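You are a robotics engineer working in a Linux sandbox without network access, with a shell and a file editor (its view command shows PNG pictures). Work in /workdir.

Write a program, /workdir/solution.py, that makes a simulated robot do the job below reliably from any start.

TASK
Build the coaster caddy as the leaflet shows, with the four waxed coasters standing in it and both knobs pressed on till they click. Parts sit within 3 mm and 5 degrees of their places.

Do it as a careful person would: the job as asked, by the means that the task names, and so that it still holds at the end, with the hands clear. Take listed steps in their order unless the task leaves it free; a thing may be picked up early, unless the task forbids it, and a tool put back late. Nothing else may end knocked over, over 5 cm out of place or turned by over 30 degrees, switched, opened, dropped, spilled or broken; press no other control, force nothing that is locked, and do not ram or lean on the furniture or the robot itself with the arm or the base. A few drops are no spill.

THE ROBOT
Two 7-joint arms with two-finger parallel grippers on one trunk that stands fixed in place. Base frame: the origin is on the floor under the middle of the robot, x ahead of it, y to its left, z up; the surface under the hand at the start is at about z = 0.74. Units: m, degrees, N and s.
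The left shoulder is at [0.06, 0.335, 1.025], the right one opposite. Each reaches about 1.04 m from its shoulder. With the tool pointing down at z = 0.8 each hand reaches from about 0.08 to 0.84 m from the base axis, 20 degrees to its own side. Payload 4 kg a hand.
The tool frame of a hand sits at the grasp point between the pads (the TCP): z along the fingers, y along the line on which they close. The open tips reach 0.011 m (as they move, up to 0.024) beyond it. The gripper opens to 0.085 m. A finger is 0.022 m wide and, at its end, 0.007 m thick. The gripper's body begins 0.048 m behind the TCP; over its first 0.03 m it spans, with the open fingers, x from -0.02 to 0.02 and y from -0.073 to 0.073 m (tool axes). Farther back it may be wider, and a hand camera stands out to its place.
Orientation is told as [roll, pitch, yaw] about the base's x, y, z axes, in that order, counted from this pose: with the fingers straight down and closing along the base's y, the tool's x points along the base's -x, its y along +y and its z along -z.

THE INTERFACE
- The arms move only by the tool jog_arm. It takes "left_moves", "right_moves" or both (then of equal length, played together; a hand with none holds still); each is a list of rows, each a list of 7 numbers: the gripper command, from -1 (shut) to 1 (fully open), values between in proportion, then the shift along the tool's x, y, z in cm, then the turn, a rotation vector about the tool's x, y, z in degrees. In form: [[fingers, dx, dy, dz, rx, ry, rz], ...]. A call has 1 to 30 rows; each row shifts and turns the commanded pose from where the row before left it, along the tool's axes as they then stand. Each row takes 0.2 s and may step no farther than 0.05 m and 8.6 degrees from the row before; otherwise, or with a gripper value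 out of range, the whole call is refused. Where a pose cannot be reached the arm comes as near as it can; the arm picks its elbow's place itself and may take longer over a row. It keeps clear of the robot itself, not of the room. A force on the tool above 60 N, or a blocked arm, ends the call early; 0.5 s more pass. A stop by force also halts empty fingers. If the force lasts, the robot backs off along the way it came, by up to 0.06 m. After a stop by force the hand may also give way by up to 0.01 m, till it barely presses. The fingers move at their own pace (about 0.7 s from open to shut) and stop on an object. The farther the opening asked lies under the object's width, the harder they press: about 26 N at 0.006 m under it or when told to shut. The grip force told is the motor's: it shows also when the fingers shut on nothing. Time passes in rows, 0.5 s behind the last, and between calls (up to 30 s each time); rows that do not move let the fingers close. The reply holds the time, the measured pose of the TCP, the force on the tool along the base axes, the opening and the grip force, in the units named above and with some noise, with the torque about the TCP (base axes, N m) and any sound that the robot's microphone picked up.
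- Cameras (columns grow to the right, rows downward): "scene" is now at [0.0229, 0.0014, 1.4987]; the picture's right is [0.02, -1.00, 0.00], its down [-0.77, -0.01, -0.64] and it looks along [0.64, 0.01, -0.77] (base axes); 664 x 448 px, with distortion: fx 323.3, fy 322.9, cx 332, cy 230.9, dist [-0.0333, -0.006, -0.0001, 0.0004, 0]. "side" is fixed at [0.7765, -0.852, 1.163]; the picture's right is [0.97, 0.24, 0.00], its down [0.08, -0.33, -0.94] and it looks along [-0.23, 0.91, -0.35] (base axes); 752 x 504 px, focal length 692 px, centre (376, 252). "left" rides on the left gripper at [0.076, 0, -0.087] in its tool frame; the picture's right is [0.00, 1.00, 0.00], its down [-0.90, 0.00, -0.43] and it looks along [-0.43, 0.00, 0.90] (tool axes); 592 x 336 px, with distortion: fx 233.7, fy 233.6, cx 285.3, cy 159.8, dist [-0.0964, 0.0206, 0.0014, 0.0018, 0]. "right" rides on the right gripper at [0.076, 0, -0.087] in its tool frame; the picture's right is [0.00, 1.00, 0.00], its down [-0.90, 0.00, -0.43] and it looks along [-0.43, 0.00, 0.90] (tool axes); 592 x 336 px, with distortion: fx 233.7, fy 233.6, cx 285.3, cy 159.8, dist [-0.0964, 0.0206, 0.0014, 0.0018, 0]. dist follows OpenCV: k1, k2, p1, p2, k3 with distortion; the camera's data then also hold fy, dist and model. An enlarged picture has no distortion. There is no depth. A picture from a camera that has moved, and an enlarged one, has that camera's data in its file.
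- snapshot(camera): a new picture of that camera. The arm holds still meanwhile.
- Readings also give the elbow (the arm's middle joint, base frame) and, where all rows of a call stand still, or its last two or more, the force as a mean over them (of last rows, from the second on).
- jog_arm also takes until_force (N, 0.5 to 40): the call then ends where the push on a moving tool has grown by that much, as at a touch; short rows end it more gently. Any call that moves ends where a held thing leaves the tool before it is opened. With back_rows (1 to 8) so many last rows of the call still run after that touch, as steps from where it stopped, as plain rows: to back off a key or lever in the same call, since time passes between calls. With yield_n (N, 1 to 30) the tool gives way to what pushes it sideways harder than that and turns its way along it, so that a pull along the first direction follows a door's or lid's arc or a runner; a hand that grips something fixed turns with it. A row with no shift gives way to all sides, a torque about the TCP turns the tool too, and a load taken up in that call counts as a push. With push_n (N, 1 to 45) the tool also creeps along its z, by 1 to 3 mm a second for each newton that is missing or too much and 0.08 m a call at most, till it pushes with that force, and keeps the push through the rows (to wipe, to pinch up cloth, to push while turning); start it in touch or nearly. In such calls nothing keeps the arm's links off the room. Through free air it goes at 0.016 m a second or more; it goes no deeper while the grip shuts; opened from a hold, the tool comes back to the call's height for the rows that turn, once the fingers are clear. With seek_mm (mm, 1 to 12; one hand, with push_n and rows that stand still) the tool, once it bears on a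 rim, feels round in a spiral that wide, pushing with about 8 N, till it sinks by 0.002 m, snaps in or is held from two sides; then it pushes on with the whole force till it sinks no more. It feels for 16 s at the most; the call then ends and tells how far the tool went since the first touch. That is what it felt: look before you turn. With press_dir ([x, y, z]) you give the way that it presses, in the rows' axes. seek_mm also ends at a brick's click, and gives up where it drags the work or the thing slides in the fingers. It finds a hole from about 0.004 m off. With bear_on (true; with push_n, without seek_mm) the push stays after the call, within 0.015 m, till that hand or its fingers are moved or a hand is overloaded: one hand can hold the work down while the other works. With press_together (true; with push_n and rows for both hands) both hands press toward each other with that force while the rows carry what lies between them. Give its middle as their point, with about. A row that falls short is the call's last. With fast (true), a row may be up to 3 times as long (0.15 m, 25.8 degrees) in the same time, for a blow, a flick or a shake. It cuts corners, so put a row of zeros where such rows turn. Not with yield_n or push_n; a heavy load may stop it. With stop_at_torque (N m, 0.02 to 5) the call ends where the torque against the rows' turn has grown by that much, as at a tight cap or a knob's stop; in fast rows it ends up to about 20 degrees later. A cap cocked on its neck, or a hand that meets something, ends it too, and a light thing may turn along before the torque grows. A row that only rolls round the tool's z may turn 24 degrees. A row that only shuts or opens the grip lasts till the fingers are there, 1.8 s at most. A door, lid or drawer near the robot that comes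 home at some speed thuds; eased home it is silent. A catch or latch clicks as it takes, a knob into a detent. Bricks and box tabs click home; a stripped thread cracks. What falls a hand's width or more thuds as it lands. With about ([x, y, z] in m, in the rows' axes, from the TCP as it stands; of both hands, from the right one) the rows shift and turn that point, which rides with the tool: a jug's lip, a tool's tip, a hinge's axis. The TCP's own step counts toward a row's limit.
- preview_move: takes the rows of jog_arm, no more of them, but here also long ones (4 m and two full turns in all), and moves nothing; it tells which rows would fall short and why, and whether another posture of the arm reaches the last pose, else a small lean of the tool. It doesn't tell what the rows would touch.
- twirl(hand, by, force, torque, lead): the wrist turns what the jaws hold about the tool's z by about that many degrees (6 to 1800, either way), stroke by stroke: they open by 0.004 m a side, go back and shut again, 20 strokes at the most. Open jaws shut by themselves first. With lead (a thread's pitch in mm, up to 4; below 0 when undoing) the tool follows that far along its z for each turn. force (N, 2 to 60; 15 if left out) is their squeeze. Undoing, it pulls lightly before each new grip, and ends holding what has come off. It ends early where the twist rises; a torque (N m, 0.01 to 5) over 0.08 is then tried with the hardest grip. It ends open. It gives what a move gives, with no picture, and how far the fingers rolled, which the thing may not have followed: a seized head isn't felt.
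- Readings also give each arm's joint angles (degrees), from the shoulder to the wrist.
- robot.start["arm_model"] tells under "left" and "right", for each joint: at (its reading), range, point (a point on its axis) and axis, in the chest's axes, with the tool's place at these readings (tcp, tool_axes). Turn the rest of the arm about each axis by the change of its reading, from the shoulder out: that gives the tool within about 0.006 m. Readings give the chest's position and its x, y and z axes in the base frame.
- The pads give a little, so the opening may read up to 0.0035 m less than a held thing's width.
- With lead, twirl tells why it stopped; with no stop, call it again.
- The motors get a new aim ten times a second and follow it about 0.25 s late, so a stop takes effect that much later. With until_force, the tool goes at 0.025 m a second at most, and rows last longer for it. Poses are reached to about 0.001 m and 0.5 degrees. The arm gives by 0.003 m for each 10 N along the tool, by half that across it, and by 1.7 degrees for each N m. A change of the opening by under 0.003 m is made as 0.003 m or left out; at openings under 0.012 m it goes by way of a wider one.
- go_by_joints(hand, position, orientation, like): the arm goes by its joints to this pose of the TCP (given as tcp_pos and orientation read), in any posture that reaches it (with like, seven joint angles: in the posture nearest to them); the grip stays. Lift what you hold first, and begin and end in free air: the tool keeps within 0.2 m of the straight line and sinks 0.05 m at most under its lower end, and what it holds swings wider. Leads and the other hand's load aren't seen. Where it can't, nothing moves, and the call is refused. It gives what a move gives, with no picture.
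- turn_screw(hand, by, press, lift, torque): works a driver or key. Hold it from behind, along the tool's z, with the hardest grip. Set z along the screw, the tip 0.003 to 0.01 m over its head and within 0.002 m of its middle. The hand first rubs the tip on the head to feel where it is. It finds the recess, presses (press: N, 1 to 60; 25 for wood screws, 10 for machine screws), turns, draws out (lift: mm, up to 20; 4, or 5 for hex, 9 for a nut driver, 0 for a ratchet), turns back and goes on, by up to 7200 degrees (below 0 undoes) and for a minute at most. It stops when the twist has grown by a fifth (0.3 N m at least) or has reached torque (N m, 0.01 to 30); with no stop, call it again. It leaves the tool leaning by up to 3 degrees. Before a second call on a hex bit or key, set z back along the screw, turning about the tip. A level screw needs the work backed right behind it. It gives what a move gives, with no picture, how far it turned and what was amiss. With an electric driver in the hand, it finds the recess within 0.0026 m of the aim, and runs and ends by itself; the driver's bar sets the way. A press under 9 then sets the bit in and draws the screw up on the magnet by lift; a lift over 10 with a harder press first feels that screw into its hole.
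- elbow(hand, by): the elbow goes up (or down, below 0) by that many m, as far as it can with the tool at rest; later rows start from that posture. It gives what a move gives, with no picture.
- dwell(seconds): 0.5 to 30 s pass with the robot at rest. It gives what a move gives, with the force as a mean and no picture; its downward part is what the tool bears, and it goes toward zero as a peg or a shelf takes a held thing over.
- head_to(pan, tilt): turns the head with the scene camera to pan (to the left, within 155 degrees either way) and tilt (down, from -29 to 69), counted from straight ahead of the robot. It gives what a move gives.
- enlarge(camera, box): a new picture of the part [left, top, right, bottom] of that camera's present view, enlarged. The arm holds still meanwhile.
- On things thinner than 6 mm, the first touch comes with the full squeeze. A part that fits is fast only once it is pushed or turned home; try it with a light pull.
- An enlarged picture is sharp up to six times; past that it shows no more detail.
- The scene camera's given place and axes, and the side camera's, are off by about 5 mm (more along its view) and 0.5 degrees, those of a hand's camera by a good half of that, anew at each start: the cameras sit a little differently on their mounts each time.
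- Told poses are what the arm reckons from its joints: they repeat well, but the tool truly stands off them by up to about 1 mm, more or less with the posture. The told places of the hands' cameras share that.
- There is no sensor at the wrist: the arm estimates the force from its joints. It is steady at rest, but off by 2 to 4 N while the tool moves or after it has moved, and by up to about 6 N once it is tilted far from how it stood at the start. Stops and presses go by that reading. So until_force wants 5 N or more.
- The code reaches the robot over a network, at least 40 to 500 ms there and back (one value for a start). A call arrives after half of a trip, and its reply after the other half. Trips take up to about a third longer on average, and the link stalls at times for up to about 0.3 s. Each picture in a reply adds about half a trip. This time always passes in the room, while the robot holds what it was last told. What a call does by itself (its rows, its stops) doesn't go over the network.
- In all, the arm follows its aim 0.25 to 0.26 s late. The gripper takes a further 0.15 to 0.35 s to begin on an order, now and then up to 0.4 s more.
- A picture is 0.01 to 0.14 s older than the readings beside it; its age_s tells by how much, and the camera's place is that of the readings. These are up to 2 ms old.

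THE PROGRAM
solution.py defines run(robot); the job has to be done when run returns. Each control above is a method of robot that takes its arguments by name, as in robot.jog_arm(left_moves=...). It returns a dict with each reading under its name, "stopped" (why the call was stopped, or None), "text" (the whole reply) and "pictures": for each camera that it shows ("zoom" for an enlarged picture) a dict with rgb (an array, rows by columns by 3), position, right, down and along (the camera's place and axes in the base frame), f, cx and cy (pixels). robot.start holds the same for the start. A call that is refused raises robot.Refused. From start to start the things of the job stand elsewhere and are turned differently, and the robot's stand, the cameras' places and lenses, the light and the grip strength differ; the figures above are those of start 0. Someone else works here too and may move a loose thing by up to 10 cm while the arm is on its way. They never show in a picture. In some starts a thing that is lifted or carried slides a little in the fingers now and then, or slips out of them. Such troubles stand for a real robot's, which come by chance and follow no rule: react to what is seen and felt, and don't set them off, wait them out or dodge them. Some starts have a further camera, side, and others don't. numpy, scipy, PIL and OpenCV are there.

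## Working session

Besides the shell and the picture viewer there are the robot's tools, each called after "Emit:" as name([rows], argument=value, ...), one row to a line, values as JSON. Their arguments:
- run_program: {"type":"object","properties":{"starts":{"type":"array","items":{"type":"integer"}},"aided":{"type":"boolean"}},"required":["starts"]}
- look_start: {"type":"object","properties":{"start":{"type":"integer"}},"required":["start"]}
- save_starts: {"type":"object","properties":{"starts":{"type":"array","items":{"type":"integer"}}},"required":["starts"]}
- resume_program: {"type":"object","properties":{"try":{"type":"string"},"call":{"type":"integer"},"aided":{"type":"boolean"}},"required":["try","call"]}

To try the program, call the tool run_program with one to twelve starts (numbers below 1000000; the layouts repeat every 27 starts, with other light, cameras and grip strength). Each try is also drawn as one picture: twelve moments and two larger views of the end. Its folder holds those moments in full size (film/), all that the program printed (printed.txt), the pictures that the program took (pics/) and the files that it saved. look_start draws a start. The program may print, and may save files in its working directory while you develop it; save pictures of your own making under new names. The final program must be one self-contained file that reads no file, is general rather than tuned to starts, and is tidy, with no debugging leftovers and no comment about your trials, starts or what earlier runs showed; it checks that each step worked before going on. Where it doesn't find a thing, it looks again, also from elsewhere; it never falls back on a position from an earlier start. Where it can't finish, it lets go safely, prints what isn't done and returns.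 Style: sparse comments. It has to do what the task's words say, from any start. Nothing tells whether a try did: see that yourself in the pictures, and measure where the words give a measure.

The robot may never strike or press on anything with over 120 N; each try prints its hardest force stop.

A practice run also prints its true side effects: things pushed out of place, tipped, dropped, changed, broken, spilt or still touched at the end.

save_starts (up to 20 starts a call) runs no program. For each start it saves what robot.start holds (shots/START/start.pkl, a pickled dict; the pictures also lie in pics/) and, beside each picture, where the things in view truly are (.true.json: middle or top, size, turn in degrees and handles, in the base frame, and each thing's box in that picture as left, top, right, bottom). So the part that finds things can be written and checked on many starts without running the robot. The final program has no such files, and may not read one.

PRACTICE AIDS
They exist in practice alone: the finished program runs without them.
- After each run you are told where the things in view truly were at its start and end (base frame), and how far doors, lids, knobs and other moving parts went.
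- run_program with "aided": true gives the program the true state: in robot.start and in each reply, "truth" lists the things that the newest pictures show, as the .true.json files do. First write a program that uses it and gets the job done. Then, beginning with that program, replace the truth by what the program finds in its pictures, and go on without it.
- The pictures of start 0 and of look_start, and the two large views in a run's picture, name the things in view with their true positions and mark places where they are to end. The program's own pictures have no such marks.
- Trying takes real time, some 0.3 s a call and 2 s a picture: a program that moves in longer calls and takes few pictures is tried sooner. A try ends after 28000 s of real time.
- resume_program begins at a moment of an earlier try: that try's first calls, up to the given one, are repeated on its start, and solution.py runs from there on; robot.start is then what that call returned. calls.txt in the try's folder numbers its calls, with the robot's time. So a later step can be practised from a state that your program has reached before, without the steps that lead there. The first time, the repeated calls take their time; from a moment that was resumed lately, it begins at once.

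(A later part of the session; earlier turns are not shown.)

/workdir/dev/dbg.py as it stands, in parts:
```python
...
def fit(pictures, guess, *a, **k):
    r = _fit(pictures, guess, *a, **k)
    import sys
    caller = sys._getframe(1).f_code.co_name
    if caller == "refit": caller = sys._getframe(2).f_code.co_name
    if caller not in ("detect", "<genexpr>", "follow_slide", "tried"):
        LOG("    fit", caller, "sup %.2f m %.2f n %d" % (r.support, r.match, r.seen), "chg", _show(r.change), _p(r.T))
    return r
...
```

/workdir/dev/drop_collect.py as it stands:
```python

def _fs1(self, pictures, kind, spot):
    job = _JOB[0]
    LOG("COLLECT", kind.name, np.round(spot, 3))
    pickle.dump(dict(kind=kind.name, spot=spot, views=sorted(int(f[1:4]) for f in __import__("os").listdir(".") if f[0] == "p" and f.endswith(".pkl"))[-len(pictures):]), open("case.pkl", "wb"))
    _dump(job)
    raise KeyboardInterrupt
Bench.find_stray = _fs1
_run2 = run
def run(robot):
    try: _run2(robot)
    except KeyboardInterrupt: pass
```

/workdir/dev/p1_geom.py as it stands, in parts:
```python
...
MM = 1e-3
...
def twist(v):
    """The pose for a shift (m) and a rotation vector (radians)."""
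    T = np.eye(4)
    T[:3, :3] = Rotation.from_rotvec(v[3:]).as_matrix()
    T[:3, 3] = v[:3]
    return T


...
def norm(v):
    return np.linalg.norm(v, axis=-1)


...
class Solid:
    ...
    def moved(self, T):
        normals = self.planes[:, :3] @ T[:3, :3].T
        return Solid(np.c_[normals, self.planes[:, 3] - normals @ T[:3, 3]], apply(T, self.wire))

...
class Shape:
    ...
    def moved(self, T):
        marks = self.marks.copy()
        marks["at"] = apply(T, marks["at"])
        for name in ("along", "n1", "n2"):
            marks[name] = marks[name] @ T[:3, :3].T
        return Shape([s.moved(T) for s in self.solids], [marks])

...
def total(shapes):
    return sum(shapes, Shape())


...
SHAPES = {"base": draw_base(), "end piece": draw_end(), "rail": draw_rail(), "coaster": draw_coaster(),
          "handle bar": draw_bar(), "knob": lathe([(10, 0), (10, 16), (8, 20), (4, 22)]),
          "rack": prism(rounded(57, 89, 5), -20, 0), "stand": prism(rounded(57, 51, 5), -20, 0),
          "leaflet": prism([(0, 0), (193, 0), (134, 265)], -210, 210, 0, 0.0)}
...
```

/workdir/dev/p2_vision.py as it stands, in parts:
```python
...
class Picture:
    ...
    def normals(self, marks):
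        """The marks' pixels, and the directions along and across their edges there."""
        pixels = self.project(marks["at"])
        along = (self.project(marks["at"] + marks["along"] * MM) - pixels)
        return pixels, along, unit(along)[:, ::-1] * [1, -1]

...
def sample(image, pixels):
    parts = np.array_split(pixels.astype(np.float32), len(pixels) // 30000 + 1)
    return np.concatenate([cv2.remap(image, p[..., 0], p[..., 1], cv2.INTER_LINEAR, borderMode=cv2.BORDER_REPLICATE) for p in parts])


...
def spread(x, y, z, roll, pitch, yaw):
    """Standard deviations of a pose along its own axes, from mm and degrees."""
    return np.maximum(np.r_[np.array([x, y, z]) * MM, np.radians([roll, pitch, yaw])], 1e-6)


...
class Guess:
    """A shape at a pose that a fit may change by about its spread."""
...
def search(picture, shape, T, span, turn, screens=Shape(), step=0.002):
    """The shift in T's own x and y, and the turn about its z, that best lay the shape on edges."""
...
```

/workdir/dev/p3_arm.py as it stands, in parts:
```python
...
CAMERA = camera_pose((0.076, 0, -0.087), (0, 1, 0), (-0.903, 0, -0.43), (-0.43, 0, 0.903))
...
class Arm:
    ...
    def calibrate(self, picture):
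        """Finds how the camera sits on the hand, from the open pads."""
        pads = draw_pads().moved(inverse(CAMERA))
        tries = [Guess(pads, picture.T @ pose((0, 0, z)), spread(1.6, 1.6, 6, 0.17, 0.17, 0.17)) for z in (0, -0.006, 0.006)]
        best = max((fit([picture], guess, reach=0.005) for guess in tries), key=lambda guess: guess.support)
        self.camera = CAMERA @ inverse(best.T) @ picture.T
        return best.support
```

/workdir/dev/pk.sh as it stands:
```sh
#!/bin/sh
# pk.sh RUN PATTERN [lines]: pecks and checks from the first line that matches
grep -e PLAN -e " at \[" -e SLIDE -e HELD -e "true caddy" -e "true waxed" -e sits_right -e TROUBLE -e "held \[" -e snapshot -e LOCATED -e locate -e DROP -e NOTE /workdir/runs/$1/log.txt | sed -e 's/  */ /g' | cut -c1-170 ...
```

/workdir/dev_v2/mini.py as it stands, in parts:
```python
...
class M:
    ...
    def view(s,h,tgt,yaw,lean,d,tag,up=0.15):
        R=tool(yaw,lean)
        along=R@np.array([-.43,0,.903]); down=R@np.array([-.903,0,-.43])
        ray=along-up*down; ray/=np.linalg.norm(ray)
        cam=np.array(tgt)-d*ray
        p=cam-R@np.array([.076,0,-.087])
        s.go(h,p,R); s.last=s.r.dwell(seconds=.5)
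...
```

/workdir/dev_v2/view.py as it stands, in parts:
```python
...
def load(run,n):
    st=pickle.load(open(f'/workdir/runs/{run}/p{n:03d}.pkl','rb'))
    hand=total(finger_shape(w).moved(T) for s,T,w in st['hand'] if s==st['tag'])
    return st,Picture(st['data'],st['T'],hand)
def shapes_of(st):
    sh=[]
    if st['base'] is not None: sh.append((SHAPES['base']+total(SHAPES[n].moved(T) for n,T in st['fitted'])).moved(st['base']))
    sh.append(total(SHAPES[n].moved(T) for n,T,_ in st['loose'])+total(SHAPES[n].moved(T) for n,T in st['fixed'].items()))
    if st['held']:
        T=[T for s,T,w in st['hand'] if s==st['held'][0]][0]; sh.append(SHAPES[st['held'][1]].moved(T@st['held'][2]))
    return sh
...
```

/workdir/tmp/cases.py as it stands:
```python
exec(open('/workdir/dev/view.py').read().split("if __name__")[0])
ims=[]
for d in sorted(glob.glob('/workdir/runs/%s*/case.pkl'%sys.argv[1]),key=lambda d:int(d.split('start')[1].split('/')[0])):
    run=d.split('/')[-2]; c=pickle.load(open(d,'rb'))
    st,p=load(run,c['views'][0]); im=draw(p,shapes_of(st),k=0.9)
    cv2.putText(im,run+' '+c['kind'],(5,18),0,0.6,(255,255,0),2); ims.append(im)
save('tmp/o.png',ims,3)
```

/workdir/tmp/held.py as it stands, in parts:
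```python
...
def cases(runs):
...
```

```bash
cd /workdir
cat > tmp/bias.py <<'E'
exec(open('/workdir/dev/view.py').read().split("if __name__")[0])
import re
old=Picture.edges_near
def new(self, marks, reach):
    pixels, along, across = self.normals(marks)
    offsets = np.arange(-reach - 1.5, reach + 1.6, 0.5)
    line = pixels[:, None] + offsets[:, None] * across[:, None]
    if not hasattr(self,'rgb'): self.rgb=(cv2.GaussianBlur(np.asarray(self.data['rgb'],np.float32),(0,0),0.7)+8)**GAM
    rgb = sum(sample(self.rgb, line + k * along[:, None]) for k in (-1.0, -0.5, 0.0, 0.5, 1.0)) / 5
    mix=lambda v: np.stack([v[...,1],2*(v[...,0]-v[...,1]),v[...,1]-v[...,2]],-1)
    t=mix(np.log(rgb))/GAM; lg=norm(t[:,2:]-t[:,:-2])
    slope = lg*(rgb[:,2:]+rgb[:,:-2]).mean(-1)
    left, mid, right = slope[:, :-2], slope[:, 1:-1], slope[:, 2:]
    peak = (mid > left) & (mid >= right)
    exact = offsets[2:-2] + 0.25 * (left - right) / np.minimum(left - 2 * mid + right, -1e-9)
    return across, np.where(peak, exact, 0.0), np.where(peak, lg[:,1:-1], 0.0)
runs=[d.split('/')[-1] for d in sorted(glob.glob('/workdir/runs/02[34]_*'))]
for name,GAM in (('log',None),('lin',1.0),('g2',2.0)):
    Picture.edges_near=old if GAM is None else new
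    res={}; cams=[]
    for run in runs:
        log=open(f'/workdir/runs/{run}/log.txt').read().split('\n')
        cam={}; oldcam={}
        for side in ('left','right'):
            f=sorted(glob.glob(f'/workdir/runs/{run}/pics/*_{side}.png'))
            v=[l for l in log if 'calibrate '+side in l][0]; v=np.array(re.findall(r'-?\d+\.?\d*',v.split('[')[1]),float)
            oldcam[side]=CAMERA@twist(np.r_[v[:3]*MM,np.radians(v[3:])])
        last=None;done={}
        for l in log:
            m=re.search(r'#(\d+) snapshot (left|right)',l)
            if m:
                last=int(m.group(1))
                if m.group(2) not in cam and os.path.exists(f'/workdir/runs/{run}/p{last:03d}.pkl'):
                    st,p=load(run,last); side=m.group(2); T,w=[(T,w) for s,T,w in st['hand'] if s==side][0]
                    if w>0.084:
                        a=Arm.__new__(Arm); sup=a.calibrate(Picture(st['data'],T@CAMERA)); cam[side]=a.camera
            if 'fit sits_right' in l:
                st,p=load(run,last); side=st['tag']
                if side not in cam: continue
                T=[T for s,T,w in st['hand'] if s==side][0]; p.T=T@cam[side]
                kn,S=st['fitted'][-1]
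                caddy=SHAPES['base']+total(SHAPES[n].moved(Q) for n,Q in st['fitted'][:-1])
                tb=[t for t in st['truth'] if t['name']=='caddy base']
                if not tb or (run=='024_start8' and kn=='rail'): continue
                g=fit([p],Guess(caddy,st['base'],spread(5,5,4,.2,.2,2)),shapes_of(st)[1]+SHAPES[kn].moved(st['base']@S),0.003)
                res.setdefault('base',[]).append(np.r_[((g.T[:3,3]-tb[0]['centre']-(0,0,0.01))@T[:3,:3])*1000,g.match])
                g2=fit([p],Guess(SHAPES[kn],st['base']@S,spread(.7,.7,4,.5,1,.5)),shapes_of(st)[1]+caddy.moved(st['base']))
                res.setdefault(kn,[]).append(np.r_[g2.change[:3]*1000,g2.match])
    print(name)
    for k,v in res.items(): v=np.array(v); print('  ',k,len(v),'mean',v.mean(0),'sd',v.std(0))
E
python3 tmp/bias.py
```

```text
log
   base 71 mean [0.29 0.26 0.55 0.63] sd [0.82 0.75 0.63 0.06]
   end piece 28 mean [ 0.26 -0.08  0.87  0.65] sd [0.44 0.35 1.56 0.05]
   rail 20 mean [-0.11 -0.15 -1.24  0.81] sd [0.55 0.48 0.86 0.03]
   coaster 20 mean [-0.12  0.3  -0.93  0.71] sd [0.18 0.29 0.73 0.07]
   handle bar 3 mean [-0.28  0.13 -0.79  0.73] sd [0.19 0.13 0.12 0.06]
lin
   base 71 mean [0.31 0.21 0.32 0.72] sd [0.83 0.71 0.41 0.06]
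   end piece 28 mean [ 0.16 -0.    0.8   0.66] sd [0.46 0.32 1.34 0.04]
   rail 20 mean [-0.06 -0.09 -0.65  0.8 ] sd [0.56 0.45 0.74 0.03]
   coaster 20 mean [-0.05  0.38 -1.    0.81] sd [0.16 0.34 0.54 0.06]
   handle bar 3 mean [-0.2   0.23 -1.19  0.73] sd [0.11 0.08 0.26 0.02]
g2
   base 71 mean [0.32 0.21 0.14 0.73] sd [0.84 0.69 0.43 0.05]
   end piece 28 mean [0.07 0.05 0.78 0.65] sd [0.46 0.32 1.33 0.04]
   rail 20 mean [ 0.02 -0.04 -0.21  0.79] sd [0.59 0.44 0.65 0.03]
   coaster 20 mean [ 0.04  0.39 -1.2   0.81] sd [0.14 0.39 0.54 0.04]
   handle bar 3 mean [-0.09  0.24 -1.07  0.68] sd [0.16 0.15 0.37 0.03]
```

```bash
cd /workdir && ls && wc -l dev/*.py && cat mk.sh
```

```text
__pycache__
dev
dev_v1
dev_v2
mk.sh
pics
runs
shots
solution.py
start0
tmp
    22 dev/collect.py
   124 dev/dbg.py
    27 dev/drop.py
    12 dev/drop_collect.py
     1 dev/h.py
    42 dev/lib.py
    54 dev/mini.py
    13 dev/mont.py
   340 dev/p1_geom.py
   382 dev/p2_vision.py
   237 dev/p3_arm.py
   283 dev/p4_kit.py
   501 dev/p5_job.py
    46 dev/plan_test.py
    26 dev/rect.py
    16 dev/sum.py
    18 dev/view.py
  2144 total
#!/bin/sh
# ./mk.sh [final]
cd /workdir
if [ "$1" = final ]; then cat dev/p[0-9]_*.py > solution.py; else cat dev/p[0-9]_*.py dev/dbg.py > solution.py; fi
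python3 -m py_compile solution.py && wc -l solution.py
```

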